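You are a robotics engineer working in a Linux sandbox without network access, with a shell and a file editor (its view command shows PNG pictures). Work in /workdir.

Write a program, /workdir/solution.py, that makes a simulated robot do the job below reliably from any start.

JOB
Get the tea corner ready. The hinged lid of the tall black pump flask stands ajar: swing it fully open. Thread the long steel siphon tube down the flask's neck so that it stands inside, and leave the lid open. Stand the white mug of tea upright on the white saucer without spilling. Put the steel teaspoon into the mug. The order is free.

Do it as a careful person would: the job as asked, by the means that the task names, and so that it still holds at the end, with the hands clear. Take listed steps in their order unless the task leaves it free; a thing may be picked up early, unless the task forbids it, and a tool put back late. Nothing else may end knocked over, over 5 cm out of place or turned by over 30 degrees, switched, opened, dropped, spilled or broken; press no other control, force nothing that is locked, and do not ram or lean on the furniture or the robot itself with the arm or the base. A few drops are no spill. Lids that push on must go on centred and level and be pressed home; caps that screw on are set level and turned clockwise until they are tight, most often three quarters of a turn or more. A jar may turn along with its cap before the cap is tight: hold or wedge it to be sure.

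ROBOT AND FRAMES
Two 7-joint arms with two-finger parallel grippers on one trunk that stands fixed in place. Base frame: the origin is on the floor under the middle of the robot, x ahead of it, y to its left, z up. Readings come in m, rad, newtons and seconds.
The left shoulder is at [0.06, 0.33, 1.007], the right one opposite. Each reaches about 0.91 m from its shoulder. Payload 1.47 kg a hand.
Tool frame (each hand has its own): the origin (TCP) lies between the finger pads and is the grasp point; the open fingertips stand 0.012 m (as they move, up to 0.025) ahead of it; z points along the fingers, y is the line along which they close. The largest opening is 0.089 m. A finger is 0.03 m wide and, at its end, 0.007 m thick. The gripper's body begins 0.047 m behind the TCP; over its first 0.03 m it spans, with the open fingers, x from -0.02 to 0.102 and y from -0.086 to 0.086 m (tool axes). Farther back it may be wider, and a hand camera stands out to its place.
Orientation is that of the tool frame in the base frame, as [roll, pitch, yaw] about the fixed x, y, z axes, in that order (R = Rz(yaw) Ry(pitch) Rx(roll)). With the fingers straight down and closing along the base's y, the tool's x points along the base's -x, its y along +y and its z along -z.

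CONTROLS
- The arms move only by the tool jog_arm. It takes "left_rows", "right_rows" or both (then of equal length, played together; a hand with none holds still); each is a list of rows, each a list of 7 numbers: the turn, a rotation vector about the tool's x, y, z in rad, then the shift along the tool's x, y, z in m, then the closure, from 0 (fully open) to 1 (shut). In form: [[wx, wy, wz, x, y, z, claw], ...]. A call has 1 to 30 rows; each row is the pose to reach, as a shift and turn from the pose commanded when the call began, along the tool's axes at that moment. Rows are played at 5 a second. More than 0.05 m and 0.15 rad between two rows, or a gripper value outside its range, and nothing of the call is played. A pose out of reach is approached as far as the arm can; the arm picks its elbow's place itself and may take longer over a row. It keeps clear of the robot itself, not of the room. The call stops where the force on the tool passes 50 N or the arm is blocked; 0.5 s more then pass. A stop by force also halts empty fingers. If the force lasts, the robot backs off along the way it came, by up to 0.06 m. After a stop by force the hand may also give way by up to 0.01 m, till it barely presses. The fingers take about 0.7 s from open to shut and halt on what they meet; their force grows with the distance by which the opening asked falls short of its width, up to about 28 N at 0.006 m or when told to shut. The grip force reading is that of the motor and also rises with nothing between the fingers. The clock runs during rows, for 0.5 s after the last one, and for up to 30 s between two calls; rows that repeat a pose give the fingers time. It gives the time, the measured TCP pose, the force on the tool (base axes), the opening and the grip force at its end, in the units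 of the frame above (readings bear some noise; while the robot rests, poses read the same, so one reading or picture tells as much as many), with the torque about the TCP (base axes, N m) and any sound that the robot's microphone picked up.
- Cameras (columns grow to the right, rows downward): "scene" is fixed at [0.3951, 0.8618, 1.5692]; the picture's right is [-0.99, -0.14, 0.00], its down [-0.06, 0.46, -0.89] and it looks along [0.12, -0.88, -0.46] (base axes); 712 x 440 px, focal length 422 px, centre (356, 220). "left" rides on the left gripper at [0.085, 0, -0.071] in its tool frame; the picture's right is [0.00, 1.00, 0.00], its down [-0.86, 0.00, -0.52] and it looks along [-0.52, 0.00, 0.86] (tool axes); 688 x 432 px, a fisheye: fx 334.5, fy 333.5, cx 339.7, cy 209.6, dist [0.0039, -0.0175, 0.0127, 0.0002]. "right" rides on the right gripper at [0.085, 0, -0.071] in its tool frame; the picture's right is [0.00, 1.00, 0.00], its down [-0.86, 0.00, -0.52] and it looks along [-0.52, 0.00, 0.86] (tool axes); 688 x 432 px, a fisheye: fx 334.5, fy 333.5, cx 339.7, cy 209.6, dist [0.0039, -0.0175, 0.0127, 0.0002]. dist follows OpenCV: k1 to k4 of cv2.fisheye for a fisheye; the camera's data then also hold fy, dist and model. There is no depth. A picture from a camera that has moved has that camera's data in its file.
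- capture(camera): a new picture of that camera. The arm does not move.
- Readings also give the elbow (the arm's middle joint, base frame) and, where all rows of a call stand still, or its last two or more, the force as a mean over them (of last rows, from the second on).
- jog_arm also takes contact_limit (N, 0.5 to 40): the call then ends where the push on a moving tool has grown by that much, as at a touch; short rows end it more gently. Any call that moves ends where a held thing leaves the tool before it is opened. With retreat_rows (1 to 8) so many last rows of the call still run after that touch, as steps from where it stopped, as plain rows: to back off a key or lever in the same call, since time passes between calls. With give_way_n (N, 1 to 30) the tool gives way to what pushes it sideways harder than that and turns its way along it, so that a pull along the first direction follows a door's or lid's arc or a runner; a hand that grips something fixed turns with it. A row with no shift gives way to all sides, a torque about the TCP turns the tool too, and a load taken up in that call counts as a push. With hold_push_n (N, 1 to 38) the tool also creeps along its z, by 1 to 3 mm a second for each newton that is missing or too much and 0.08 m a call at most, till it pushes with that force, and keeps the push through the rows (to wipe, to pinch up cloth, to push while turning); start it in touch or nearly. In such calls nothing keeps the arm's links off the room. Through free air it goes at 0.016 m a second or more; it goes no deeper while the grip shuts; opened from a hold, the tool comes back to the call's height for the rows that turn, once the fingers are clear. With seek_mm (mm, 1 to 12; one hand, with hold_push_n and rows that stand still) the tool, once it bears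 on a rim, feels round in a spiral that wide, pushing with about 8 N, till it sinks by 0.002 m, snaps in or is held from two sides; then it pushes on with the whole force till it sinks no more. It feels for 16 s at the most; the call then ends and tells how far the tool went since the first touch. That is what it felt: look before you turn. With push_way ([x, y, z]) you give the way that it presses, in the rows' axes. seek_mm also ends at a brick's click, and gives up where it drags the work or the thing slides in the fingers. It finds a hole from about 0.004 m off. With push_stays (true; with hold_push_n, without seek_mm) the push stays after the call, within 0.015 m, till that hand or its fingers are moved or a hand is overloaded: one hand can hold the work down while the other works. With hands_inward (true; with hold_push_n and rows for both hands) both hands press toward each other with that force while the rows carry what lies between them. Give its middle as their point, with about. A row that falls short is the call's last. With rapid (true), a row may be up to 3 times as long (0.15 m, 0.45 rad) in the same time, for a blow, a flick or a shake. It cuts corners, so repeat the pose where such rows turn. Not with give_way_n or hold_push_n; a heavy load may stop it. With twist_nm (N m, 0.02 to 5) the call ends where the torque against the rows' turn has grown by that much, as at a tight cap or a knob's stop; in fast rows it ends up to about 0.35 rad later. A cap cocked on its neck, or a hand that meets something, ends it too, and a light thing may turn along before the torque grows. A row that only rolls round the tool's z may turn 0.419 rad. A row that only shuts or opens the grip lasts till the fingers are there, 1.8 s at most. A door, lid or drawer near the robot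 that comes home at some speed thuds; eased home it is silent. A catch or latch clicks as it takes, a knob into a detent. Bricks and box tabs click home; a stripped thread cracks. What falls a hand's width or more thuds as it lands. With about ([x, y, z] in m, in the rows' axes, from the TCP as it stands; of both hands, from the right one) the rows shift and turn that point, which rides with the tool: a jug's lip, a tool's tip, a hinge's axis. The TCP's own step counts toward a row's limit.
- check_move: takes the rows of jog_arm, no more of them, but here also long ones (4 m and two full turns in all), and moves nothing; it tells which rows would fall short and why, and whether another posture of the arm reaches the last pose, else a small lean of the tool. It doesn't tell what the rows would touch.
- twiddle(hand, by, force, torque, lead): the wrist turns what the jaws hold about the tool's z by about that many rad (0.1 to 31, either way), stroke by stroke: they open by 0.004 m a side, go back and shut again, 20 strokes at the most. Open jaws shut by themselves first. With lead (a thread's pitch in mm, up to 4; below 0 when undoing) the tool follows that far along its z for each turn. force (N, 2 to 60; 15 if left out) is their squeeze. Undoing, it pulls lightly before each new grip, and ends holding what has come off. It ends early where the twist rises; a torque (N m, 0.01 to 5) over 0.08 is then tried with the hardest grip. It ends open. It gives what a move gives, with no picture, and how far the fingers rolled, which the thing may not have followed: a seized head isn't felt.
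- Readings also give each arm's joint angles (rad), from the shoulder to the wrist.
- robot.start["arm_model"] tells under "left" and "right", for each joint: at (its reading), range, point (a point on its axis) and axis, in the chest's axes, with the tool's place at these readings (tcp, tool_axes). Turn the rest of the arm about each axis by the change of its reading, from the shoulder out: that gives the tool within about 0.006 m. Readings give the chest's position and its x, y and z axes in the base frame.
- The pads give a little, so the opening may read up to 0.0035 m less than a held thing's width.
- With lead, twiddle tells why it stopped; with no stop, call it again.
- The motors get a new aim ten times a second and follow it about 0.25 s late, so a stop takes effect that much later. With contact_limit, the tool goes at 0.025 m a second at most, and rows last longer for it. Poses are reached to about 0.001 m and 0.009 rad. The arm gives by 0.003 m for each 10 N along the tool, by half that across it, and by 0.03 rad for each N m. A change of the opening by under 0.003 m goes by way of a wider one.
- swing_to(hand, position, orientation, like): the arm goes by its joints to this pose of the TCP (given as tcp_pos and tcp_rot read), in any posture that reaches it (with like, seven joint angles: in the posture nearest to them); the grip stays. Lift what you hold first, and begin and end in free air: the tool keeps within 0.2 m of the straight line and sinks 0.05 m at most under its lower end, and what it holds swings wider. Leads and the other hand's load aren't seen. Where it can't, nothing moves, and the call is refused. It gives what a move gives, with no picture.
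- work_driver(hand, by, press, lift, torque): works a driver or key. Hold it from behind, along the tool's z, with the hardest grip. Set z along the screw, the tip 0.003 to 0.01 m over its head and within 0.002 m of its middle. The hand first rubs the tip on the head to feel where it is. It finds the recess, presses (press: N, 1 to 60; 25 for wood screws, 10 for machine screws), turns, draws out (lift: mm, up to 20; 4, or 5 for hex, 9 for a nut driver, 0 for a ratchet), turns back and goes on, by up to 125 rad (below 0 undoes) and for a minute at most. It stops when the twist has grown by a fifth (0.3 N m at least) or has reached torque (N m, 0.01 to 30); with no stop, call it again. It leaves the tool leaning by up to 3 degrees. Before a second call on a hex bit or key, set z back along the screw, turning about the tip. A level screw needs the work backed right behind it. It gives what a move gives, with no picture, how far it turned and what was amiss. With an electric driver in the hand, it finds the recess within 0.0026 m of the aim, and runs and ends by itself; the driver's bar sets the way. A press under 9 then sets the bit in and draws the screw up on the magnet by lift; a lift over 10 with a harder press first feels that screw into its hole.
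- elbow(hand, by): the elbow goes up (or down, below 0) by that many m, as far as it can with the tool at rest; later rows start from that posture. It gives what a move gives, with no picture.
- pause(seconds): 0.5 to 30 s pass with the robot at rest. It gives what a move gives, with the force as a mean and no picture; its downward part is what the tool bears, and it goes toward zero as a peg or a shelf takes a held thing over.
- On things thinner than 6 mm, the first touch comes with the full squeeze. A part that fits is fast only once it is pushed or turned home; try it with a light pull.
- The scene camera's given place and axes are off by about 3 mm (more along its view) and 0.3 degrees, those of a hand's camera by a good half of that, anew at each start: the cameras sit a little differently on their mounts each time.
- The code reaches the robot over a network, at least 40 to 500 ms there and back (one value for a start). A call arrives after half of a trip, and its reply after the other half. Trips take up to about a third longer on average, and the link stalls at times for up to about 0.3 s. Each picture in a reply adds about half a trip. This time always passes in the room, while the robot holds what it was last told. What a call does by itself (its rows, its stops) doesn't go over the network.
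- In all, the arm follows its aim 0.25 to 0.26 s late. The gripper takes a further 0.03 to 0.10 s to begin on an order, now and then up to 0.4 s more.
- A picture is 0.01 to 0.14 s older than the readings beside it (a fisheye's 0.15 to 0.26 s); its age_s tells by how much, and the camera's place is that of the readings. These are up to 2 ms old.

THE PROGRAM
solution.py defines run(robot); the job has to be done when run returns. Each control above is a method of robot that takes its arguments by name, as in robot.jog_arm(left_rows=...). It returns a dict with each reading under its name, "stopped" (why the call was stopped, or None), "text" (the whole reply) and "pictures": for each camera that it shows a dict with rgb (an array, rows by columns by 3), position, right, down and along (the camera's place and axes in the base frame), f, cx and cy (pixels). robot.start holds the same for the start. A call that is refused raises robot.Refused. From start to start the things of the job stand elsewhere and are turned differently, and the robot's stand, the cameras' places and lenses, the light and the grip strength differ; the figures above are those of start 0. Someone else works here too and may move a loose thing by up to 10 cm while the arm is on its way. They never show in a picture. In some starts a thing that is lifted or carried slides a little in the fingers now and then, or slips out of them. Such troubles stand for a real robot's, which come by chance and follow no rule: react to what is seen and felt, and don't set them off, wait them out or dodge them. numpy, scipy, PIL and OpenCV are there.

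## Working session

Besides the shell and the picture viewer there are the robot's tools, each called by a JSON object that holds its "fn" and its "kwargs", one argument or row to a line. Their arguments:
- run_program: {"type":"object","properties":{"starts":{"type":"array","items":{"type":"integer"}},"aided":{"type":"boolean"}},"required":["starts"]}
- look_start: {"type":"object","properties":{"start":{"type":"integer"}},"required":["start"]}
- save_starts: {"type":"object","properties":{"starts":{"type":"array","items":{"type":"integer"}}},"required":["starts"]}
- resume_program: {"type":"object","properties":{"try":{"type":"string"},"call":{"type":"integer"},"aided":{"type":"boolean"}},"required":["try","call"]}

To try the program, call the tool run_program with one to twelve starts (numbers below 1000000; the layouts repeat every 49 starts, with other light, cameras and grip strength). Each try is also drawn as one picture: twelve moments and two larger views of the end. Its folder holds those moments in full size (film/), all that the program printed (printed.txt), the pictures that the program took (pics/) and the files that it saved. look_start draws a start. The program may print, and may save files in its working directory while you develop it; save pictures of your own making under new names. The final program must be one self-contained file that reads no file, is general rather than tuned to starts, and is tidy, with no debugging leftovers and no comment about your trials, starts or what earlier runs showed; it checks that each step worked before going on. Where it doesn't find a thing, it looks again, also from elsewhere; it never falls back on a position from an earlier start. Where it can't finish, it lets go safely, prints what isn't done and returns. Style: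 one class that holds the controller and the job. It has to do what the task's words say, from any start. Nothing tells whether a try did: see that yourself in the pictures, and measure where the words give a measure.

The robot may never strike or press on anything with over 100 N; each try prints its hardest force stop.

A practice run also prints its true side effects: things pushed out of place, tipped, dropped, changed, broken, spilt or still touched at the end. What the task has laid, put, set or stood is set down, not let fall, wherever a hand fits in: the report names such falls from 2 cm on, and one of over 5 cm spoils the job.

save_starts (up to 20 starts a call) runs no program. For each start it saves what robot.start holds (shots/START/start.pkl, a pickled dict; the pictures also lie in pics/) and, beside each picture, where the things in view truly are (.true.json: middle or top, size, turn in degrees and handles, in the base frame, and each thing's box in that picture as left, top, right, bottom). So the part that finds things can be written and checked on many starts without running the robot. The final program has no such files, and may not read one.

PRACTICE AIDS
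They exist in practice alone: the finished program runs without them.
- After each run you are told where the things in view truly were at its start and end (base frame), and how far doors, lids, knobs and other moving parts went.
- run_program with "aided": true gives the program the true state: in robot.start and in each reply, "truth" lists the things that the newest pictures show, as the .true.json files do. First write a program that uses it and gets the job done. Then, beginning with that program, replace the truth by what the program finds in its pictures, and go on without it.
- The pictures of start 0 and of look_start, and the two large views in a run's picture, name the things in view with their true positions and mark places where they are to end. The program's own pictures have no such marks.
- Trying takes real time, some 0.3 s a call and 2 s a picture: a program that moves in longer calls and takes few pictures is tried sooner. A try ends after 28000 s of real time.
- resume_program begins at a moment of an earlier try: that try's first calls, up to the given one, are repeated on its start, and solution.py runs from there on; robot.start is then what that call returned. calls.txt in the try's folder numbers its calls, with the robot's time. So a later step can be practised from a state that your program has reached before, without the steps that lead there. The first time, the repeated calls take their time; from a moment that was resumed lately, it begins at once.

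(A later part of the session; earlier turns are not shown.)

```bash
cd /workdir; python3 -c "
import json,pickle
for s in range(20):
    th={}
    for c in ['left','right','scene']:
        for t in json.load(open(f'shots/{s}/pics/000_{c}.true.json'))['things']: th[t['name']]=t
    d=pickle.load(open(f'shots/{s}/start.pkl','rb'))
    print(s,d['left_tcp_pos'],d['right_tcp_pos'],d['chest position'],d['pictures']['scene']['position'],d['pictures']['scene']['along'],d['pictures']['scene']['f'])
    for n,t in sorted(th.items()):
        print('    ',{k:v for k,v in t.items() if k not in('box','moves','foot_top_z')})
"
```

```text
0 [0.3272, 0.3303, 1.2296] [0.327, -0.3301, 1.2295] [-0.0001, 0.0, 1.0068] [0.3951 0.8618 1.5692] [ 0.1245 -0.8785 -0.4612] 421.6
     {'name': 'far flask lid', 'centre': [0.651, -0.247, 1.243], 'handles': [[0.662, -0.174, 1.281]], 'axis': [0.99, -0.15, 0.0], 'pivot': [0.642, -0.306, 1.179], 'now': 34.3, 'shut_open': [0.0, 95.0]}
     {'name': 'flask siphon', 'centre': [0.518, -0.097, 0.915], 'size': [0.047, 0.047, 0.237], 'yaw': 148.0, 'tilt': 84}
     {'name': 'mug', 'centre': [0.716, 0.236, 0.945], 'size': [0.116, 0.077, 0.089], 'yaw': 72.0, 'tilt': 0, 'handles': [[0.732, 0.284, 0.951]]}
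     {'name': 'pump flask', 'centre': [0.654, -0.226, 1.046], 'size': [0.143, 0.244, 0.292], 'yaw': 171.0, 'tilt': 0, 'handles': [[0.637, -0.337, 1.065]]}
     {'name': 'saucer', 'centre': [0.512, 0.213, 0.911], 'size': [0.162, 0.162, 0.021], 'yaw': -72.0, 'tilt': 0}
     {'name': 'teaspoon', 'centre': [0.59, 0.07, 0.907], 'size': [0.14, 0.029, 0.014], 'yaw': 0.0, 'tilt': 0, 'handles': [[0.571, 0.07, 0.907]]}
1 [0.3268, 0.3302, 1.2294] [0.327, -0.3301, 1.0959] [-0.0001, -0.0, 1.0069] [0.1308 0.9004 1.4054] [ 0.3173 -0.8824 -0.3473] 537.2
     {'name': 'far flask lid', 'centre': [0.765, -0.24, 1.243], 'handles': [[0.764, -0.314, 1.281]], 'axis': [-1.0, 0.02, 0.0], 'pivot': [0.766, -0.18, 1.179], 'now': 34.3, 'shut_open': [0.0, 95.0]}
     {'name': 'flask siphon', 'centre': [0.468, -0.097, 0.915], 'size': [0.047, 0.047, 0.237], 'yaw': 148.0, 'tilt': 84}
     {'name': 'mug', 'centre': [0.643, 0.201, 0.945], 'size': [0.116, 0.077, 0.089], 'yaw': 29.0, 'tilt': 0, 'handles': [[0.688, 0.225, 0.951]]}
     {'name': 'saucer', 'centre': [0.411, 0.233, 0.911], 'size': [0.162, 0.162, 0.021], 'yaw': -85.0, 'tilt': 0}
     {'name': 'teaspoon', 'centre': [0.54, 0.07, 0.907], 'size': [0.14, 0.029, 0.014], 'yaw': 0.0, 'tilt': 0, 'handles': [[0.521, 0.07, 0.907]]}
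2 [0.3273, 0.3304, 1.2296] [0.3271, -0.3298, 1.2293] [0.0, -0.0001, 1.007] [0.5203 0.9338 1.5377] [ 0.0632 -0.9134 -0.4021] 457.1
     {'name': 'far flask lid', 'centre': [0.754, -0.278, 1.243], 'handles': [[0.821, -0.248, 1.281]], 'axis': [0.42, -0.91, 0.0], 'pivot': [0.699, -0.303, 1.179], 'now': 34.3, 'shut_open': [0.0, 95.0]}
     {'name': 'far flask pump', 'centre': [0.729, -0.29, 1.251], 'handles': [[0.727, -0.29, 1.254]], 'axis': [0.51, 0.23, -0.83], 'now': -0.0, 'shut_open': [0.0, 0.022]}
     {'name': 'flask', 'top': [0.761, -0.275, 0.949], 'size': [0.082, 0.082], 'yaw': 115.0}
     {'name': 'flask siphon', 'centre': [0.518, -0.097, 0.915], 'size': [0.047, 0.047, 0.237], 'yaw': 148.0, 'tilt': 84}
     {'name': 'mug', 'centre': [0.682, 0.228, 0.945], 'size': [0.116, 0.077, 0.089], 'yaw': -165.0, 'tilt': 0, 'handles': [[0.633, 0.215, 0.951]]}
     {'name': 'saucer', 'centre': [0.507, 0.206, 0.911], 'size': [0.162, 0.162, 0.021], 'yaw': 78.0, 'tilt': 0}
     {'name': 'teaspoon', 'centre': [0.59, 0.07, 0.907], 'size': [0.14, 0.029, 0.014], 'yaw': 0.0, 'tilt': 0, 'handles': [[0.571, 0.07, 0.907]]}
3 [0.327, 0.3299, 1.2295] [0.3269, -0.3301, 1.096] [-0.0, 0.0, 1.0071] [0.6172 0.894  1.5168] [-0.3129 -0.8757 -0.3677] 482.9
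     {'name': 'bottle cap', 'centre': [0.703, 0.138, 1.187], 'size': [0.032, 0.032, 0.014], 'yaw': -132.0, 'tilt': 0}
     {'name': 'far flask lid', 'centre': [0.57, -0.26, 1.243], 'handles': [[0.595, -0.33, 1.281]], 'axis': [-0.94, -0.34, 0.0], 'pivot': [0.55, -0.204, 1.179], 'now': 34.3, 'shut_open': [0.0, 95.0]}
     {'name': 'far flask pump', 'centre': [0.561, -0.235, 1.251], 'handles': [[0.56, -0.233, 1.254]], 'axis': [0.19, -0.53, -0.83], 'now': -0.0, 'shut_open': [0.0, 0.022]}
     {'name': 'flask', 'top': [0.573, -0.268, 0.949], 'size': [0.082, 0.082], 'yaw': 20.0}
     {'name': 'flask siphon', 'centre': [0.368, -0.097, 0.915], 'size': [0.047, 0.047, 0.237], 'yaw': 148.0, 'tilt': 84}
     {'name': 'mug', 'centre': [0.53, 0.215, 0.945], 'size': [0.116, 0.077, 0.089], 'yaw': -74.0, 'tilt': 0, 'handles': [[0.544, 0.166, 0.951]]}
     {'name': 'pump flask', 'centre': [0.578, -0.28, 1.046], 'size': [0.143, 0.244, 0.292], 'yaw': 20.0, 'tilt': 0, 'handles': [[0.539, -0.175, 1.065]]}
     {'name': 'saucer', 'centre': [0.326, 0.22, 0.911], 'size': [0.162, 0.162, 0.021], 'yaw': 15.0, 'tilt': 0}
     {'name': 'soap bottle flip cap', 'centre': [0.705, 0.204, 1.106], 'handles': [[0.697, 0.194, 1.112]], 'axis': [0.75, -0.66, 0.0], 'pivot': [0.717, 0.217, 1.102], 'now': 152.0, 'shut_open': [0.0, 160.0]}
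     {'name': 'tap spout', 'centre': [0.701, 0.546, 1.162], 'handles': [[0.684, 0.57, 1.226]], 'axis': [0.0, 0.0, 1.0], 'pivot': [0.734, 0.501, 0.904], 'now': 0.0, 'shut_open': [0.0, 115.0]}
     {'name': 'teaspoon', 'centre': [0.377, 0.07, 0.907], 'size': [0.14, 0.029, 0.014], 'yaw': -9.0, 'tilt': 0, 'handles': [[0.358, 0.073, 0.907]]}
     {'name': 'water bottle', 'centre': [0.626, 0.064, 1.045], 'size': [0.085, 0.085, 0.291], 'yaw': -140.0, 'tilt': 0}
4 [0.3269, 0.33, 1.2295] [0.3268, -0.3298, 1.0961] [-0.0, 0.0001, 1.007] [0.3019 0.9359 1.3863] [ 0.0901 -0.9602 -0.2642] 475.3
     {'name': 'bottle cap', 'centre': [0.676, 0.064, 1.187], 'size': [0.032, 0.032, 0.014], 'yaw': -140.0, 'tilt': 0}
     {'name': 'far flask lid', 'centre': [0.669, -0.232, 1.243], 'handles': [[0.724, -0.184, 1.281]], 'axis': [0.66, -0.75, 0.0], 'pivot': [0.624, -0.272, 1.179], 'now': 34.3, 'shut_open': [0.0, 95.0]}
     {'name': 'flask siphon', 'centre': [0.418, -0.097, 0.915], 'size': [0.047, 0.047, 0.237], 'yaw': 148.0, 'tilt': 84}
     {'name': 'mug', 'centre': [0.564, 0.22, 0.945], 'size': [0.116, 0.077, 0.089], 'yaw': -2.0, 'tilt': 0, 'handles': [[0.614, 0.219, 0.951]]}
     {'name': 'pump flask', 'centre': [0.685, -0.218, 1.046], 'size': [0.143, 0.244, 0.292], 'yaw': 131.0, 'tilt': 0, 'handles': [[0.601, -0.292, 1.065]]}
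     {'name': 'saucer', 'centre': [0.406, 0.199, 0.911], 'size': [0.162, 0.162, 0.021], 'yaw': 86.0, 'tilt': 0}
     {'name': 'teaspoon', 'centre': [0.507, -0.02, 0.907], 'size': [0.14, 0.029, 0.014], 'yaw': 100.0, 'tilt': 0, 'handles': [[0.51, -0.039, 0.907]]}
5 [0.327, 0.33, 1.2295] [0.3268, -0.3301, 1.096] [-0.0, 0.0001, 1.007] [0.1827 0.8311 1.4354] [ 0.2839 -0.9173 -0.2793] 373.5
     {'name': 'bottle cap', 'centre': [0.676, 0.064, 1.187], 'size': [0.032, 0.032, 0.014], 'yaw': -140.0, 'tilt': 0}
     {'name': 'far flask lid', 'centre': [0.599, -0.129, 1.243], 'handles': [[0.673, -0.124, 1.281]], 'axis': [0.06, -1.0, 0.0], 'pivot': [0.539, -0.132, 1.179], 'now': 34.3, 'shut_open': [0.0, 95.0]}
     {'name': 'far flask pump', 'centre': [0.572, -0.13, 1.251], 'handles': [[0.57, -0.13, 1.254]], 'axis': [0.56, 0.04, -0.83], 'now': -0.0, 'shut_open': [0.0, 0.022]}
     {'name': 'flask siphon', 'centre': [0.418, -0.097, 0.915], 'size': [0.047, 0.047, 0.237], 'yaw': 148.0, 'tilt': 84}
     {'name': 'mug', 'centre': [0.617, 0.198, 0.945], 'size': [0.116, 0.077, 0.089], 'yaw': 83.0, 'tilt': 0, 'handles': [[0.623, 0.249, 0.951]]}
     {'name': 'pump flask', 'centre': [0.62, -0.127, 1.046], 'size': [0.143, 0.244, 0.292], 'yaw': 94.0, 'tilt': 0, 'handles': [[0.508, -0.134, 1.065]]}
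     {'name': 'saucer', 'centre': [0.43, 0.19, 0.911], 'size': [0.162, 0.162, 0.021], 'yaw': -90.0, 'tilt': 0}
     {'name': 'teaspoon', 'centre': [0.49, 0.07, 0.907], 'size': [0.14, 0.029, 0.014], 'yaw': 0.0, 'tilt': 0, 'handles': [[0.471, 0.07, 0.907]]}
6 [0.3269, 0.3299, 1.2294] [0.3269, -0.3303, 1.0961] [0.0001, -0.0001, 1.007] [0.6605 0.8348 1.6063] [-0.2656 -0.8601 -0.4354] 449.6
     {'name': 'bottle cap', 'centre': [0.676, 0.064, 1.187], 'size': [0.032, 0.032, 0.014], 'yaw': -140.0, 'tilt': 0}
     {'name': 'far flask lid', 'centre': [0.639, -0.203, 1.243], 'handles': [[0.693, -0.154, 1.281]], 'axis': [0.68, -0.74, 0.0], 'pivot': [0.595, -0.244, 1.179], 'now': 34.3, 'shut_open': [0.0, 95.0]}
     {'name': 'flask siphon', 'centre': [0.418, -0.097, 0.915], 'size': [0.047, 0.047, 0.237], 'yaw': 148.0, 'tilt': 84}
     {'name': 'mug', 'centre': [0.585, 0.205, 0.945], 'size': [0.116, 0.077, 0.089], 'yaw': -137.0, 'tilt': 0, 'handles': [[0.548, 0.171, 0.951]]}
     {'name': 'pump flask', 'centre': [0.655, -0.189, 1.046], 'size': [0.143, 0.244, 0.292], 'yaw': 133.0, 'tilt': 0, 'handles': [[0.572, -0.265, 1.065]]}
     {'name': 'saucer', 'centre': [0.383, 0.195, 0.911], 'size': [0.162, 0.162, 0.021], 'yaw': 176.0, 'tilt': 0}
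     {'name': 'teaspoon', 'centre': [0.49, 0.07, 0.907], 'size': [0.14, 0.029, 0.014], 'yaw': 0.0, 'tilt': 0, 'handles': [[0.471, 0.07, 0.907]]}
7 [0.327, 0.3304, 1.2295] [0.327, -0.3299, 1.2296] [0.0, -0.0, 1.007] [0.3873 1.2007 1.6718] [ 0.1027 -0.9182 -0.3827] 564.6
     {'name': 'far flask lid', 'centre': [0.695, -0.236, 1.243], 'handles': [[0.711, -0.308, 1.281]], 'axis': [-0.98, -0.21, 0.0], 'pivot': [0.683, -0.177, 1.179], 'now': 34.3, 'shut_open': [0.0, 95.0]}
     {'name': 'far flask pump', 'centre': [0.69, -0.21, 1.251], 'handles': [[0.689, -0.208, 1.254]], 'axis': [0.12, -0.55, -0.83], 'now': -0.0, 'shut_open': [0.0, 0.022]}
     {'name': 'flask siphon', 'centre': [0.518, -0.097, 0.915], 'size': [0.047, 0.047, 0.237], 'yaw': 148.0, 'tilt': 84}
     {'name': 'mug', 'centre': [0.699, 0.225, 0.945], 'size': [0.116, 0.077, 0.089], 'yaw': -116.0, 'tilt': 0, 'handles': [[0.677, 0.18, 0.951]]}
     {'name': 'pump flask', 'centre': [0.7, -0.257, 1.046], 'size': [0.143, 0.244, 0.292], 'yaw': 12.0, 'tilt': 0, 'handles': [[0.676, -0.147, 1.065]]}
     {'name': 'saucer', 'centre': [0.529, 0.211, 0.911], 'size': [0.162, 0.162, 0.021], 'yaw': 96.0, 'tilt': 0}
     {'name': 'teaspoon', 'centre': [0.659, -0.036, 0.907], 'size': [0.14, 0.029, 0.014], 'yaw': 100.0, 'tilt': 0, 'handles': [[0.663, -0.055, 0.907]]}
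8 [0.3268, 0.3299, 1.2295] [0.3267, -0.33, 1.0961] [-0.0002, -0.0, 1.0069] [0.4121 0.8453 1.5084] [ 0.0662 -0.9356 -0.3469] 368.2
     {'name': 'far flask lid', 'centre': [0.611, -0.175, 1.243], 'handles': [[0.626, -0.247, 1.281]], 'axis': [-0.98, -0.2, 0.0], 'pivot': [0.599, -0.116, 1.179], 'now': 34.3, 'shut_open': [0.0, 95.0]}
     {'name': 'far flask pump', 'centre': [0.606, -0.149, 1.251], 'handles': [[0.606, -0.147, 1.254]], 'axis': [0.11, -0.55, -0.83], 'now': -0.0, 'shut_open': [0.0, 0.022]}
     {'name': 'flask siphon', 'centre': [0.468, -0.097, 0.915], 'size': [0.047, 0.047, 0.237], 'yaw': 148.0, 'tilt': 84}
     {'name': 'mug', 'centre': [0.667, 0.184, 0.945], 'size': [0.116, 0.077, 0.089], 'yaw': -170.0, 'tilt': 0, 'handles': [[0.616, 0.175, 0.951]]}
     {'name': 'pump flask', 'centre': [0.616, -0.196, 1.046], 'size': [0.143, 0.244, 0.292], 'yaw': 12.0, 'tilt': 0, 'handles': [[0.593, -0.086, 1.065]]}
     {'name': 'saucer', 'centre': [0.48, 0.19, 0.911], 'size': [0.162, 0.162, 0.021], 'yaw': -90.0, 'tilt': 0}
     {'name': 'teaspoon', 'centre': [0.517, 0.066, 0.907], 'size': [0.14, 0.029, 0.014], 'yaw': -175.0, 'tilt': 0, 'handles': [[0.536, 0.068, 0.907]]}
9 [0.4335, 0.3299, 1.23] [0.0683, -0.7304, 1.2294] [0.0, 0.0001, 1.0071] [0.4121 0.4297 2.121 ] [-0.0444 -0.6261 -0.7785] 558.0
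     {'name': 'far flask lid', 'centre': [0.617, -0.612, 1.243], 'handles': [[0.545, -0.628, 1.281]], 'axis': [-0.21, 0.98, 0.0], 'pivot': [0.675, -0.599, 1.179], 'now': 34.3, 'shut_open': [0.0, 95.0]}
     {'name': 'flask siphon', 'centre': [0.318, -0.447, 0.915], 'size': [0.047, 0.047, 0.237], 'yaw': 148.0, 'tilt': 84}
     {'name': 'mug', 'centre': [0.5, -0.141, 0.945], 'size': [0.116, 0.077, 0.089], 'yaw': 90.0, 'tilt': 0, 'handles': [[0.5, -0.09, 0.951]]}
     {'name': 'saucer', 'centre': [0.305, -0.136, 0.911], 'size': [0.162, 0.162, 0.021], 'yaw': -119.0, 'tilt': 0}
     {'name': 'sponge', 'centre': [0.699, 0.53, 0.935], 'corners': [[0.741, 0.498, 0.936], [0.714, 0.579, 0.933], [0.659, 0.56, 0.936], [0.685, 0.478, 0.931]], 'top_z': 0.965}
     {'name': 'tap lever', 'centre': [0.684, 0.067, 0.974], 'handles': [[0.684, 0.038, 1.006]], 'axis': [0.0, -1.0, 0.0], 'pivot': [0.684, 0.094, 0.962], 'now': -0.0, 'shut_open': [0.0, 45.0]}
     {'name': 'tap spout', 'centre': [0.651, 0.196, 1.162], 'handles': [[0.634, 0.22, 1.226]], 'axis': [0.0, 0.0, 1.0], 'pivot': [0.684, 0.151, 0.904], 'now': 0.0, 'shut_open': [0.0, 115.0]}
     {'name': 'teaspoon', 'centre': [0.477, -0.417, 0.907], 'size': [0.14, 0.029, 0.014], 'yaw': -161.0, 'tilt': 0, 'handles': [[0.495, -0.411, 0.907]]}
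     {'name': 'tray', 'centre': [0.752, 0.157, 1.042], 'size': [0.356, 0.283, 0.015], 'yaw': -90.0, 'tilt': 80}
10 [0.3269, 0.33, 1.2294] [0.3269, -0.3301, 1.096] [0.0, -0.0001, 1.007] [0.3861 0.8548 1.6302] [ 0.0392 -0.8859 -0.4622] 365.5
     {'name': 'far flask lid', 'centre': [0.672, -0.195, 1.243], 'handles': [[0.716, -0.254, 1.281]], 'axis': [-0.81, -0.59, 0.0], 'pivot': [0.637, -0.146, 1.179], 'now': 34.3, 'shut_open': [0.0, 95.0]}
     {'name': 'far flask pump', 'centre': [0.656, -0.173, 1.251], 'handles': [[0.655, -0.171, 1.254]], 'axis': [0.33, -0.45, -0.83], 'now': -0.0, 'shut_open': [0.0, 0.022]}
     {'name': 'flask siphon', 'centre': [0.468, -0.097, 0.915], 'size': [0.047, 0.047, 0.237], 'yaw': 148.0, 'tilt': 84}
     {'name': 'mug', 'centre': [0.636, 0.245, 0.945], 'size': [0.116, 0.077, 0.089], 'yaw': 5.0, 'tilt': 0, 'handles': [[0.686, 0.249, 0.951]]}
     {'name': 'pump flask', 'centre': [0.685, -0.212, 1.046], 'size': [0.143, 0.244, 0.292], 'yaw': 36.0, 'tilt': 0, 'handles': [[0.618, -0.121, 1.065]]}
     {'name': 'saucer', 'centre': [0.424, 0.219, 0.911], 'size': [0.162, 0.162, 0.021], 'yaw': 73.0, 'tilt': 0}
     {'name': 'teaspoon', 'centre': [0.561, 0.06, 0.907], 'size': [0.14, 0.029, 0.014], 'yaw': -85.0, 'tilt': 0, 'handles': [[0.559, 0.079, 0.907]]}
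11 [0.3268, 0.3299, 1.2295] [0.3271, -0.3299, 1.096] [0.0, 0.0, 1.0071] [0.5802 1.2375 1.6933] [-0.1113 -0.8915 -0.4392] 604.4
     {'name': 'far flask lid', 'centre': [0.709, -0.287, 1.243], 'handles': [[0.691, -0.359, 1.281]], 'axis': [-0.97, 0.24, 0.0], 'pivot': [0.724, -0.229, 1.179], 'now': 34.3, 'shut_open': [0.0, 95.0]}
     {'name': 'far flask pump', 'centre': [0.716, -0.261, 1.251], 'handles': [[0.716, -0.259, 1.254]], 'axis': [-0.14, -0.55, -0.83], 'now': -0.0, 'shut_open': [0.0, 0.022]}
     {'name': 'flask', 'top': [0.707, -0.295, 0.949], 'size': [0.082, 0.082], 'yaw': -14.0}
     {'name': 'flask siphon', 'centre': [0.468, -0.097, 0.915], 'size': [0.047, 0.047, 0.237], 'yaw': 148.0, 'tilt': 84}
     {'name': 'mug', 'centre': [0.651, 0.227, 0.945], 'size': [0.116, 0.077, 0.089], 'yaw': 48.0, 'tilt': 0, 'handles': [[0.685, 0.265, 0.951]]}
     {'name': 'pump flask', 'centre': [0.704, -0.308, 1.046], 'size': [0.143, 0.244, 0.292], 'yaw': -14.0, 'tilt': 0, 'handles': [[0.731, -0.199, 1.065]]}
     {'name': 'saucer', 'centre': [0.439, 0.203, 0.911], 'size': [0.162, 0.162, 0.021], 'yaw': -21.0, 'tilt': 0}
     {'name': 'teaspoon', 'centre': [0.54, 0.07, 0.907], 'size': [0.14, 0.029, 0.014], 'yaw': 0.0, 'tilt': 0, 'handles': [[0.521, 0.07, 0.907]]}
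12 [0.327, 0.3299, 1.2294] [0.327, -0.3301, 1.096] [0.0, -0.0, 1.0071] [0.2361 0.9017 1.3954] [ 0.2559 -0.9136 -0.316 ] 584.8
     {'name': 'far flask lid', 'centre': [0.618, -0.264, 1.243], 'handles': [[0.622, -0.19, 1.281]], 'axis': [1.0, -0.06, 0.0], 'pivot': [0.614, -0.324, 1.179], 'now': 34.3, 'shut_open': [0.0, 95.0]}
     {'name': 'flask siphon', 'centre': [0.468, -0.097, 0.915], 'size': [0.047, 0.047, 0.237], 'yaw': 148.0, 'tilt': 84}
     {'name': 'mug', 'centre': [0.658, 0.195, 0.945], 'size': [0.116, 0.077, 0.089], 'yaw': -156.0, 'tilt': 0, 'handles': [[0.612, 0.175, 0.951]]}
     {'name': 'pump flask', 'centre': [0.619, -0.243, 1.046], 'size': [0.143, 0.244, 0.292], 'yaw': 177.0, 'tilt': 0, 'handles': [[0.612, -0.355, 1.065]]}
     {'name': 'saucer', 'centre': [0.461, 0.152, 0.911], 'size': [0.162, 0.162, 0.021], 'yaw': 174.0, 'tilt': 0}
     {'name': 'teaspoon', 'centre': [0.629, -0.046, 0.907], 'size': [0.14, 0.029, 0.014], 'yaw': 167.0, 'tilt': 0, 'handles': [[0.648, -0.05, 0.907]]}
13 [0.327, 0.3304, 1.2296] [0.3271, -0.3299, 1.2296] [-0.0001, -0.0001, 1.007] [0.5777 0.8641 1.56  ] [-0.0693 -0.9191 -0.388 ] 376.4
     {'name': 'far flask lid', 'centre': [0.75, -0.162, 1.243], 'handles': [[0.687, -0.201, 1.281]], 'axis': [-0.53, 0.85, 0.0], 'pivot': [0.801, -0.13, 1.179], 'now': 34.3, 'shut_open': [0.0, 95.0]}
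     {'name': 'flask siphon', 'centre': [0.518, -0.097, 0.915], 'size': [0.047, 0.047, 0.237], 'yaw': 148.0, 'tilt': 84}
     {'name': 'mug', 'centre': [0.69, 0.259, 0.945], 'size': [0.116, 0.077, 0.089], 'yaw': -12.0, 'tilt': 0, 'handles': [[0.74, 0.248, 0.951]]}
     {'name': 'saucer', 'centre': [0.49, 0.193, 0.911], 'size': [0.162, 0.162, 0.021], 'yaw': -110.0, 'tilt': 0}
     {'name': 'teaspoon', 'centre': [0.563, 0.045, 0.907], 'size': [0.14, 0.029, 0.014], 'yaw': 0.0, 'tilt': 0, 'handles': [[0.544, 0.045, 0.907]]}
14 [0.327, 0.3304, 1.2296] [0.327, -0.3299, 1.2293] [-0.0, 0.0002, 1.0069] [0.6211 0.8719 1.6356] [-0.1424 -0.8346 -0.5321] 553.4
     {'name': 'far flask lid', 'centre': [0.712, -0.274, 1.243], 'handles': [[0.75, -0.337, 1.281]], 'axis': [-0.86, -0.51, 0.0], 'pivot': [0.681, -0.223, 1.179], 'now': 34.3, 'shut_open': [0.0, 95.0]}
     {'name': 'far flask pump', 'centre': [0.698, -0.251, 1.251], 'handles': [[0.697, -0.249, 1.254]], 'axis': [0.29, -0.48, -0.83], 'now': -0.0, 'shut_open': [0.0, 0.022]}
     {'name': 'flask', 'top': [0.716, -0.281, 0.949], 'size': [0.082, 0.082], 'yaw': 31.0}
     {'name': 'flask siphon', 'centre': [0.518, -0.097, 0.915], 'size': [0.047, 0.047, 0.237], 'yaw': 148.0, 'tilt': 84}
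     {'name': 'mug', 'centre': [0.7, 0.209, 0.945], 'size': [0.116, 0.077, 0.089], 'yaw': 90.0, 'tilt': 0, 'handles': [[0.7, 0.26, 0.951]]}
     {'name': 'saucer', 'centre': [0.549, 0.193, 0.911], 'size': [0.162, 0.162, 0.021], 'yaw': -10.0, 'tilt': 0}
     {'name': 'teaspoon', 'centre': [0.508, 0.056, 0.907], 'size': [0.14, 0.029, 0.014], 'yaw': -5.0, 'tilt': 0, 'handles': [[0.489, 0.058, 0.907]]}
15 [0.327, 0.3301, 1.2296] [0.3267, -0.33, 1.0961] [-0.0, -0.0001, 1.0069] [-0.0834  0.8037  1.436 ] [ 0.5218 -0.775  -0.3566] 566.1
     {'name': 'bottle cap', 'centre': [0.703, 0.138, 1.187], 'size': [0.032, 0.032, 0.014], 'yaw': -132.0, 'tilt': 0}
     {'name': 'far flask lid', 'centre': [0.628, -0.245, 1.243], 'handles': [[0.612, -0.317, 1.281]], 'axis': [-0.98, 0.21, 0.0], 'pivot': [0.64, -0.187, 1.179], 'now': 34.3, 'shut_open': [0.0, 95.0]}
     {'name': 'far flask pump', 'centre': [0.633, -0.219, 1.251], 'handles': [[0.634, -0.217, 1.254]], 'axis': [-0.12, -0.55, -0.83], 'now': -0.0, 'shut_open': [0.0, 0.022]}
     {'name': 'flask siphon', 'centre': [0.368, -0.097, 0.915], 'size': [0.047, 0.047, 0.237], 'yaw': 148.0, 'tilt': 84}
     {'name': 'mug', 'centre': [0.544, 0.211, 0.945], 'size': [0.116, 0.077, 0.089], 'yaw': 172.0, 'tilt': 0, 'handles': [[0.493, 0.218, 0.951]]}
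     {'name': 'pump flask', 'centre': [0.623, -0.266, 1.046], 'size': [0.143, 0.244, 0.292], 'yaw': -12.0, 'tilt': 0, 'handles': [[0.647, -0.156, 1.065]]}
     {'name': 'saucer', 'centre': [0.38, 0.19, 0.911], 'size': [0.162, 0.162, 0.021], 'yaw': -90.0, 'tilt': 0}
     {'name': 'soap bottle flip cap', 'centre': [0.705, 0.204, 1.106], 'handles': [[0.697, 0.194, 1.112]], 'axis': [0.75, -0.66, 0.0], 'pivot': [0.717, 0.217, 1.102], 'now': 152.0, 'shut_open': [0.0, 160.0]}
     {'name': 'tap spout', 'centre': [0.701, 0.546, 1.162], 'handles': [[0.684, 0.57, 1.226]], 'axis': [0.0, 0.0, 1.0], 'pivot': [0.734, 0.501, 0.904], 'now': 0.0, 'shut_open': [0.0, 115.0]}
     {'name': 'teaspoon', 'centre': [0.44, 0.07, 0.907], 'size': [0.14, 0.029, 0.014], 'yaw': 0.0, 'tilt': 0, 'handles': [[0.421, 0.07, 0.907]]}
     {'name': 'water bottle', 'centre': [0.626, 0.064, 1.045], 'size': [0.085, 0.085, 0.291], 'yaw': -140.0, 'tilt': 0}
16 [0.327, 0.3304, 1.2295] [0.327, -0.3302, 1.2295] [-0.0, -0.0001, 1.007] [0.5421 0.9507 1.4733] [-0.0525 -0.9366 -0.3465] 463.9
     {'name': 'far flask lid', 'centre': [0.746, -0.303, 1.243], 'handles': [[0.685, -0.261, 1.281]], 'axis': [0.57, 0.82, 0.0], 'pivot': [0.795, -0.337, 1.179], 'now': 34.3, 'shut_open': [0.0, 95.0]}
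     {'name': 'flask', 'top': [0.739, -0.298, 0.949], 'size': [0.082, 0.082], 'yaw': -125.0}
     {'name': 'flask siphon', 'centre': [0.518, -0.097, 0.915], 'size': [0.047, 0.047, 0.237], 'yaw': 148.0, 'tilt': 84}
     {'name': 'mug', 'centre': [0.7, 0.209, 0.945], 'size': [0.116, 0.077, 0.089], 'yaw': 90.0, 'tilt': 0, 'handles': [[0.7, 0.26, 0.951]]}
     {'name': 'saucer', 'centre': [0.521, 0.225, 0.911], 'size': [0.162, 0.162, 0.021], 'yaw': 12.0, 'tilt': 0}
     {'name': 'teaspoon', 'centre': [0.59, 0.07, 0.907], 'size': [0.14, 0.029, 0.014], 'yaw': 0.0, 'tilt': 0, 'handles': [[0.571, 0.07, 0.907]]}
17 [0.3271, 0.33, 1.2295] [0.3268, -0.3301, 1.0961] [0.0001, 0.0, 1.0071] [0.236  0.9383 1.3925] [ 0.2015 -0.9309 -0.3046] 604.4
     {'name': 'far flask lid', 'centre': [0.665, -0.281, 1.243], 'handles': [[0.592, -0.273, 1.281]], 'axis': [0.1, 0.99, 0.0], 'pivot': [0.725, -0.287, 1.179], 'now': 34.3, 'shut_open': [0.0, 95.0]}
     {'name': 'flask', 'top': [0.657, -0.28, 0.949], 'size': [0.082, 0.082], 'yaw': -96.0}
     {'name': 'flask siphon', 'centre': [0.418, -0.147, 0.915], 'size': [0.047, 0.047, 0.237], 'yaw': 148.0, 'tilt': 84}
     {'name': 'mug', 'centre': [0.616, 0.19, 0.945], 'size': [0.116, 0.077, 0.089], 'yaw': -94.0, 'tilt': 0, 'handles': [[0.613, 0.14, 0.951]]}
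     {'name': 'pump flask', 'centre': [0.644, -0.279, 1.046], 'size': [0.143, 0.244, 0.292], 'yaw': -96.0, 'tilt': 0, 'handles': [[0.755, -0.29, 1.065]]}
     {'name': 'saucer', 'centre': [0.431, 0.159, 0.911], 'size': [0.162, 0.162, 0.021], 'yaw': -94.0, 'tilt': 0}
     {'name': 'teaspoon', 'centre': [0.545, -0.079, 0.907], 'size': [0.14, 0.029, 0.014], 'yaw': 3.0, 'tilt': 0, 'handles': [[0.526, -0.08, 0.907]]}
18 [0.3269, 0.3299, 1.2294] [0.3269, -0.3302, 1.0961] [-0.0001, 0.0001, 1.0071] [0.5999 0.8739 1.3814] [-0.2556 -0.9384 -0.2326] 420.2
     {'name': 'bottle cap', 'centre': [0.676, 0.064, 1.187], 'size': [0.032, 0.032, 0.014], 'yaw': -140.0, 'tilt': 0}
     {'name': 'far flask lid', 'centre': [0.602, -0.169, 1.243], 'handles': [[0.626, -0.099, 1.281]], 'axis': [0.95, -0.32, 0.0], 'pivot': [0.584, -0.226, 1.179], 'now': 34.3, 'shut_open': [0.0, 95.0]}
     {'name': 'flask siphon', 'centre': [0.418, -0.097, 0.915], 'size': [0.047, 0.047, 0.237], 'yaw': 148.0, 'tilt': 84}
     {'name': 'mug', 'centre': [0.6, 0.209, 0.945], 'size': [0.116, 0.077, 0.089], 'yaw': 90.0, 'tilt': 0, 'handles': [[0.6, 0.26, 0.951]]}
     {'name': 'pump flask', 'centre': [0.609, -0.148, 1.046], 'size': [0.143, 0.244, 0.292], 'yaw': 162.0, 'tilt': 0, 'handles': [[0.574, -0.255, 1.065]]}
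     {'name': 'saucer', 'centre': [0.407, 0.204, 0.911], 'size': [0.162, 0.162, 0.021], 'yaw': -81.0, 'tilt': 0}
     {'name': 'teaspoon', 'centre': [0.533, 0.092, 0.907], 'size': [0.14, 0.029, 0.014], 'yaw': 89.0, 'tilt': 0, 'handles': [[0.533, 0.073, 0.907]]}
19 [0.327, 0.3303, 1.2296] [0.3271, -0.3298, 1.2293] [-0.0001, 0.0001, 1.007] [0.3624 0.8996 1.4859] [ 0.1758 -0.9367 -0.303 ] 408.0
     {'name': 'far flask lid', 'centre': [0.792, -0.219, 1.243], 'handles': [[0.826, -0.284, 1.281]], 'axis': [-0.89, -0.46, 0.0], 'pivot': [0.765, -0.165, 1.179], 'now': 34.3, 'shut_open': [0.0, 95.0]}
     {'name': 'flask siphon', 'centre': [0.518, -0.147, 0.915], 'size': [0.047, 0.047, 0.237], 'yaw': 148.0, 'tilt': 84}
     {'name': 'mug', 'centre': [0.711, 0.187, 0.945], 'size': [0.116, 0.077, 0.089], 'yaw': 44.0, 'tilt': 0, 'handles': [[0.748, 0.222, 0.951]]}
     {'name': 'saucer', 'centre': [0.533, 0.155, 0.911], 'size': [0.162, 0.162, 0.021], 'yaw': -168.0, 'tilt': 0}
     {'name': 'teaspoon', 'centre': [0.59, 0.02, 0.907], 'size': [0.14, 0.029, 0.014], 'yaw': 0.0, 'tilt': 0, 'handles': [[0.571, 0.02, 0.907]]}
```

{"fn": "save_starts", "kwargs": {
  "starts": [40,41,42,43,44,45,46,47,48]
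}}

```text
shots/40: start.pkl, pics/000_scene.true.json, pics/000_right.true.json, pics/000_left.true.json
shots/41: start.pkl, pics/000_scene.true.json, pics/000_right.true.json, pics/000_left.true.json
shots/42: start.pkl, pics/000_scene.true.json, pics/000_right.true.json, pics/000_left.true.json
shots/43: start.pkl, pics/000_scene.true.json, pics/000_right.true.json, pics/000_left.true.json
shots/44: start.pkl, pics/000_scene.true.json, pics/000_right.true.json, pics/000_left.true.json
shots/45: start.pkl, pics/000_scene.true.json, pics/000_right.true.json, pics/000_left.true.json
shots/46: start.pkl, pics/000_scene.true.json, pics/000_right.true.json, pics/000_left.true.json
shots/47: start.pkl, pics/000_scene.true.json, pics/000_right.true.json, pics/000_left.true.json
shots/48: start.pkl, pics/000_scene.true.json, pics/000_right.true.json, pics/000_left.true.json
```

```bash
cd /workdir; mkdir -p dev view; cat > dev/summ.py <<'E'
import json,pickle,numpy as np,glob
def truth(s):
    th={}
    for c in ['left','right','scene']:
        for t in json.load(open(f'/workdir/shots/{s}/pics/000_{c}.true.json'))['things']: th[t['name']]=t
    return th
if __name__=='__main__':
  for s in range(49):
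    th=truth(s)
    d=pickle.load(open(f'shots/{s}/start.pkl','rb'))
    l=th.get('far flask lid'); 
    ax=np.array(l['axis']); fr=np.array([-ax[1],ax[0],0]); c=np.array(l['pivot'])+0.068*fr
    g=lambda n:(th[n]['centre'][:2],th[n]['yaw']) if n in th else None
    print(s,'L',np.round(d['left_tcp_pos'],2),'R',np.round(d['right_tcp_pos'],2),'flask',c[:2].round(3),'front',round(np.degrees(np.arctan2(fr[1],fr[0]))),l['now'],'si',g('flask siphon'),'mug',g('mug'),'sau',g('saucer')[0],'sp',g('teaspoon'))
E
python3 dev/summ.py
```

```text
0 L [0.33 0.33 1.23] R [ 0.33 -0.33  1.23] flask [ 0.652 -0.239] front 81 34.3 si ([0.518, -0.097], 148.0) mug ([0.716, 0.236], 72.0) sau [0.512, 0.213] sp ([0.59, 0.07], 0.0)
1 L [0.33 0.33 1.23] R [ 0.33 -0.33  1.1 ] flask [ 0.765 -0.248] front -91 34.3 si ([0.468, -0.097], 148.0) mug ([0.643, 0.201], 29.0) sau [0.411, 0.233] sp ([0.54, 0.07], 0.0)
2 L [0.33 0.33 1.23] R [ 0.33 -0.33  1.23] flask [ 0.761 -0.274] front 25 34.3 si ([0.518, -0.097], 148.0) mug ([0.682, 0.228], -165.0) sau [0.507, 0.206] sp ([0.59, 0.07], 0.0)
3 L [0.33 0.33 1.23] R [ 0.33 -0.33  1.1 ] flask [ 0.573 -0.268] front -70 34.3 si ([0.368, -0.097], 148.0) mug ([0.53, 0.215], -74.0) sau [0.326, 0.22] sp ([0.377, 0.07], -9.0)
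4 L [0.33 0.33 1.23] R [ 0.33 -0.33  1.1 ] flask [ 0.675 -0.227] front 41 34.3 si ([0.418, -0.097], 148.0) mug ([0.564, 0.22], -2.0) sau [0.406, 0.199] sp ([0.507, -0.02], 100.0)
5 L [0.33 0.33 1.23] R [ 0.33 -0.33  1.1 ] flask [ 0.607 -0.128] front 3 34.3 si ([0.418, -0.097], 148.0) mug ([0.617, 0.198], 83.0) sau [0.43, 0.19] sp ([0.49, 0.07], 0.0)
6 L [0.33 0.33 1.23] R [ 0.33 -0.33  1.1 ] flask [ 0.645 -0.198] front 43 34.3 si ([0.418, -0.097], 148.0) mug ([0.585, 0.205], -137.0) sau [0.383, 0.195] sp ([0.49, 0.07], 0.0)
7 L [0.33 0.33 1.23] R [ 0.33 -0.33  1.23] flask [ 0.697 -0.244] front -78 34.3 si ([0.518, -0.097], 148.0) mug ([0.699, 0.225], -116.0) sau [0.529, 0.211] sp ([0.659, -0.036], 100.0)
8 L [0.33 0.33 1.23] R [ 0.33 -0.33  1.1 ] flask [ 0.613 -0.183] front -78 34.3 si ([0.468, -0.097], 148.0) mug ([0.667, 0.184], -170.0) sau [0.48, 0.19] sp ([0.517, 0.066], -175.0)
9 L [0.43 0.33 1.23] R [ 0.07 -0.73  1.23] flask [ 0.608 -0.613] front -168 34.3 si ([0.318, -0.447], 148.0) mug ([0.5, -0.141], 90.0) sau [0.305, -0.136] sp ([0.477, -0.417], -161.0)
10 L [0.33 0.33 1.23] R [ 0.33 -0.33  1.1 ] flask [ 0.677 -0.201] front -54 34.3 si ([0.468, -0.097], 148.0) mug ([0.636, 0.245], 5.0) sau [0.424, 0.219] sp ([0.561, 0.06], -85.0)
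11 L [0.33 0.33 1.23] R [ 0.33 -0.33  1.1 ] flask [ 0.708 -0.295] front -104 34.3 si ([0.468, -0.097], 148.0) mug ([0.651, 0.227], 48.0) sau [0.439, 0.203] sp ([0.54, 0.07], 0.0)
12 L [0.33 0.33 1.23] R [ 0.33 -0.33  1.1 ] flask [ 0.618 -0.256] front 87 34.3 si ([0.468, -0.097], 148.0) mug ([0.658, 0.195], -156.0) sau [0.461, 0.152] sp ([0.629, -0.046], 167.0)
13 L [0.33 0.33 1.23] R [ 0.33 -0.33  1.23] flask [ 0.743 -0.166] front -148 34.3 si ([0.518, -0.097], 148.0) mug ([0.69, 0.259], -12.0) sau [0.49, 0.193] sp ([0.563, 0.045], 0.0)
14 L [0.33 0.33 1.23] R [ 0.33 -0.33  1.23] flask [ 0.716 -0.281] front -59 34.3 si ([0.518, -0.097], 148.0) mug ([0.7, 0.209], 90.0) sau [0.549, 0.193] sp ([0.508, 0.056], -5.0)
15 L [0.33 0.33 1.23] R [ 0.33 -0.33  1.1 ] flask [ 0.626 -0.254] front -102 34.3 si ([0.368, -0.097], 148.0) mug ([0.544, 0.211], 172.0) sau [0.38, 0.19] sp ([0.44, 0.07], 0.0)
16 L [0.33 0.33 1.23] R [ 0.33 -0.33  1.23] flask [ 0.739 -0.298] front 145 34.3 si ([0.518, -0.097], 148.0) mug ([0.7, 0.209], 90.0) sau [0.521, 0.225] sp ([0.59, 0.07], 0.0)
17 L [0.33 0.33 1.23] R [ 0.33 -0.33  1.1 ] flask [ 0.658 -0.28 ] front 174 34.3 si ([0.418, -0.147], 148.0) mug ([0.616, 0.19], -94.0) sau [0.431, 0.159] sp ([0.545, -0.079], 3.0)
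18 L [0.33 0.33 1.23] R [ 0.33 -0.33  1.1 ] flask [ 0.606 -0.161] front 71 34.3 si ([0.418, -0.097], 148.0) mug ([0.6, 0.209], 90.0) sau [0.407, 0.204] sp ([0.533, 0.092], 89.0)
19 L [0.33 0.33 1.23] R [ 0.33 -0.33  1.23] flask [ 0.796 -0.226] front -63 34.3 si ([0.518, -0.147], 148.0) mug ([0.711, 0.187], 44.0) sau [0.533, 0.155] sp ([0.59, 0.02], 0.0)
20 L [0.33 0.33 1.23] R [ 0.33 -0.33  1.1 ] flask [ 0.627 -0.189] front -113 34.3 si ([0.368, -0.097], 148.0) mug ([0.57, 0.247], -88.0) sau [0.396, 0.188] sp ([0.422, 0.07], 2.0)
21 L [0.33 0.33 1.23] R [ 0.33 -0.33  1.1 ] flask [ 0.686 -0.269] front -6 34.3 si ([0.418, -0.147], 148.0) mug ([0.589, 0.181], -25.0) sau [0.414, 0.119] sp ([0.512, 0.005], 1.0)
22 L [0.33 0.33 1.23] R [ 0.33 -0.33  1.1 ] flask [ 0.613 -0.298] front 163 34.3 si ([0.418, -0.147], 148.0) mug ([0.658, 0.214], -178.0) sau [0.424, 0.106] sp ([0.344, -0.136], 112.0)
23 L [0.33 0.33 1.23] R [ 0.33 -0.33  1.1 ] flask [ 0.634 -0.193] front 10 34.3 si ([0.418, -0.147], 148.0) mug ([0.564, 0.183], -101.0) sau [0.4, 0.164] sp ([0.468, 0.005], -3.0)
24 L [0.33 0.33 1.23] R [ 0.33 -0.33  1.1 ] flask [ 0.743 -0.163] front -104 34.3 si ([0.468, -0.097], 148.0) mug ([0.639, 0.218], -122.0) sau [0.429, 0.218] sp ([0.407, 0.072], -20.0)
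25 L [0.33 0.33 1.23] R [ 0.33 -0.33  1.1 ] flask [ 0.544 -0.147] front 88 34.3 si ([0.418, -0.097], 148.0) mug ([0.583, 0.225], -99.0) sau [0.43, 0.19] sp ([0.383, 0.073], 176.0)
26 L [0.33 0.33 1.23] R [ 0.43 -0.33  1.1 ] flask [ 0.675 -0.302] front 125 34.3 si ([0.368, -0.197], 148.0) mug ([0.569, 0.112], -112.0) sau [0.399, 0.11] sp ([0.44, -0.03], 0.0)
27 L [0.33 0.33 1.23] R [ 0.33 -0.33  1.1 ] flask [ 0.709 -0.285] front 47 34.3 si ([0.468, -0.097], 148.0) mug ([0.64, 0.233], 44.0) sau [0.467, 0.222] sp ([0.559, 0.054], -7.0)
28 L [0.33 0.33 1.23] R [ 0.33 -0.33  1.1 ] flask [ 0.561 -0.229] front -49 34.3 si ([0.368, -0.097], 148.0) mug ([0.521, 0.237], 84.0) sau [0.376, 0.2] sp ([0.44, 0.07], 0.0)
29 L [0.33 0.33 1.23] R [ 0.33 -0.33  1.1 ] flask [ 0.645 -0.258] front 54 34.3 si ([0.468, -0.097], 148.0) mug ([0.65, 0.209], 90.0) sau [0.475, 0.216] sp ([0.552, 0.086], -178.0)
30 L [0.33 0.33 1.23] R [ 0.33 -0.33  1.23] flask [ 0.727 -0.237] front -41 34.3 si ([0.518, -0.147], 148.0) mug ([0.719, 0.166], -109.0) sau [0.541, 0.154] sp ([0.415, 0.107], -90.0)
31 L [0.33 0.33 1.23] R [ 0.33 -0.33  1.23] flask [ 0.725 -0.2  ] front -63 34.3 si ([0.518, -0.097], 148.0) mug ([0.702, 0.226], 92.0) sau [0.514, 0.22] sp ([0.45, 0.001], -106.0)
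32 L [0.33 0.33 1.23] R [ 0.33 -0.33  1.1 ] flask [ 0.709 -0.249] front -86 34.3 si ([0.418, -0.097], 148.0) mug ([0.6, 0.209], 90.0) sau [0.432, 0.206] sp ([0.388, 0.051], 177.0)
33 L [0.33 0.33 1.23] R [ 0.33 -0.33  1.1 ] flask [ 0.681 -0.1  ] front -175 34.3 si ([0.468, -0.097], 148.0) mug ([0.65, 0.209], 90.0) sau [0.454, 0.2] sp ([0.416, -0.089], 93.0)
34 L [0.33 0.33 1.23] R [ 0.33 -0.33  1.1 ] flask [ 0.659 -0.255] front 38 34.3 si ([0.368, -0.097], 148.0) mug ([0.52, 0.212], -89.0) sau [0.331, 0.21] sp ([0.452, 0.047], -179.0)
35 L [0.33 0.33 1.23] R [ 0.33 -0.33  1.1 ] flask [ 0.741 -0.332] front -143 34.3 si ([0.468, -0.147], 148.0) mug ([0.651, 0.167], -159.0) sau [0.424, 0.162] sp ([0.587, -0.007], 77.0)
36 L [0.33 0.33 1.23] R [ 0.33 -0.33  1.1 ] flask [ 0.734 -0.261] front 45 34.3 si ([0.418, -0.147], 148.0) mug ([0.607, 0.156], 161.0) sau [0.399, 0.16] sp ([0.528, -0.146], -84.0)
37 L [0.33 0.33 1.23] R [ 0.33 -0.33  1.1 ] flask [ 0.666 -0.182] front 6 34.3 si ([0.368, -0.097], 148.0) mug ([0.55, 0.209], 90.0) sau [0.338, 0.202] sp ([0.263, 0.002], 97.0)
38 L [0.33 0.33 1.23] R [ 0.33 -0.33  1.23] flask [ 0.674 -0.232] front 96 34.3 si ([0.518, -0.147], 148.0) mug ([0.667, 0.172], 69.0) sau [0.466, 0.144] sp ([0.66, -0.002], -104.0)
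39 L [0.33 0.33 1.23] R [ 0.33 -0.33  1.1 ] flask [ 0.691 -0.236] front 76 34.3 si ([0.468, -0.097], 148.0) mug ([0.65, 0.209], 90.0) sau [0.5, 0.192] sp ([0.54, 0.07], 0.0)
40 L [0.33 0.33 1.23] R [ 0.33 -0.33  1.1 ] flask [ 0.567 -0.142] front -79 34.3 si ([0.418, -0.097], 148.0) mug ([0.591, 0.244], -89.0) sau [0.408, 0.189] sp ([0.564, 0.103], -86.0)
41 L [0.33 0.33 1.23] R [ 0.33 -0.33  1.1 ] flask [ 0.678 -0.19 ] front -119 34.3 si ([0.468, -0.097], 148.0) mug ([0.664, 0.255], -10.0) sau [0.466, 0.234] sp ([0.567, 0.035], 42.0)
42 L [0.33 0.33 1.23] R [ 0.33 -0.33  1.1 ] flask [ 0.615 -0.213] front 92 34.3 si ([0.418, -0.147], 148.0) mug ([0.6, 0.159], 90.0) sau [0.445, 0.176] sp ([0.462, 0.022], -179.0)
43 L [0.33 0.33 1.23] R [ 0.33 -0.33  1.1 ] flask [ 0.644 -0.187] front 137 34.3 si ([0.418, -0.097], 148.0) mug ([0.599, 0.204], -93.0) sau [0.382, 0.162] sp ([0.343, -0.064], 66.0)
44 L [0.33 0.33 1.23] R [ 0.33 -0.33  1.1 ] flask [ 0.628 -0.255] front -12 34.3 si ([0.468, -0.097], 148.0) mug ([0.646, 0.234], -91.0) sau [0.441, 0.206] sp ([0.375, 0.007], 81.0)
45 L [0.33 0.33 1.23] R [ 0.33 -0.33  1.1 ] flask [ 0.665 -0.179] front -81 34.3 si ([0.368, -0.097], 148.0) mug ([0.565, 0.218], 87.0) sau [0.373, 0.229] sp ([0.455, 0.058], -4.0)
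46 L [0.33 0.33 1.23] R [ 0.33 -0.33  1.1 ] flask [ 0.658 -0.267] front 119 34.3 si ([0.418, -0.097], 148.0) mug ([0.616, 0.226], -71.0) sau [0.449, 0.197] sp ([0.53, 0.023], -153.0)
47 L [0.33 0.33 1.23] R [ 0.33 -0.33  1.1 ] flask [ 0.631 -0.227] front 167 34.3 si ([0.418, -0.147], 148.0) mug ([0.567, 0.186], -175.0) sau [0.402, 0.149] sp ([0.49, 0.02], 0.0)
48 L [0.33 0.33 1.23] R [ 0.33 -0.33  1.1 ] flask [ 0.718 -0.265] front 11 34.3 si ([0.418, -0.147], 148.0) mug ([0.6, 0.159], 90.0) sau [0.456, 0.183] sp ([0.506, -0.086], -86.0)
```

```bash
cd /workdir; cat > dev/mont.py <<'E'
import sys,cv2,numpy as np
def mont(files,out,cols=3,scale=1.0,labels=None):
    ims=[cv2.imread(f) if isinstance(f,str) else f for f in files]
    ims=[cv2.resize(i,None,fx=scale,fy=scale,interpolation=cv2.INTER_AREA if scale<1 else cv2.INTER_CUBIC) for i in ims]
    h=max(i.shape[0] for i in ims);w=max(i.shape[1] for i in ims)
    rows=(len(ims)+cols-1)//cols
    M=np.zeros((rows*h,cols*w,3),np.uint8)
    for k,i in enumerate(ims):
        r,c=divmod(k,cols);M[r*h:r*h+i.shape[0],c*w:c*w+i.shape[1]]=i
        lab=labels[k] if labels else (files[k][-28:] if isinstance(files[k],str) else str(k))
        cv2.putText(M,str(lab),(c*w+5,r*h+16),0,0.5,(0,255,255),1)
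    cv2.imwrite(out,M)
if __name__=='__main__':
    mont(sys.argv[4:],sys.argv[1],int(sys.argv[2]),float(sys.argv[3]))
E
python3 dev/mont.py view/m.png 3 0.9 shots/{0,1,2,3,9,13,26,33,37}/pics/000_scene.png
```

```text
(no output)
```

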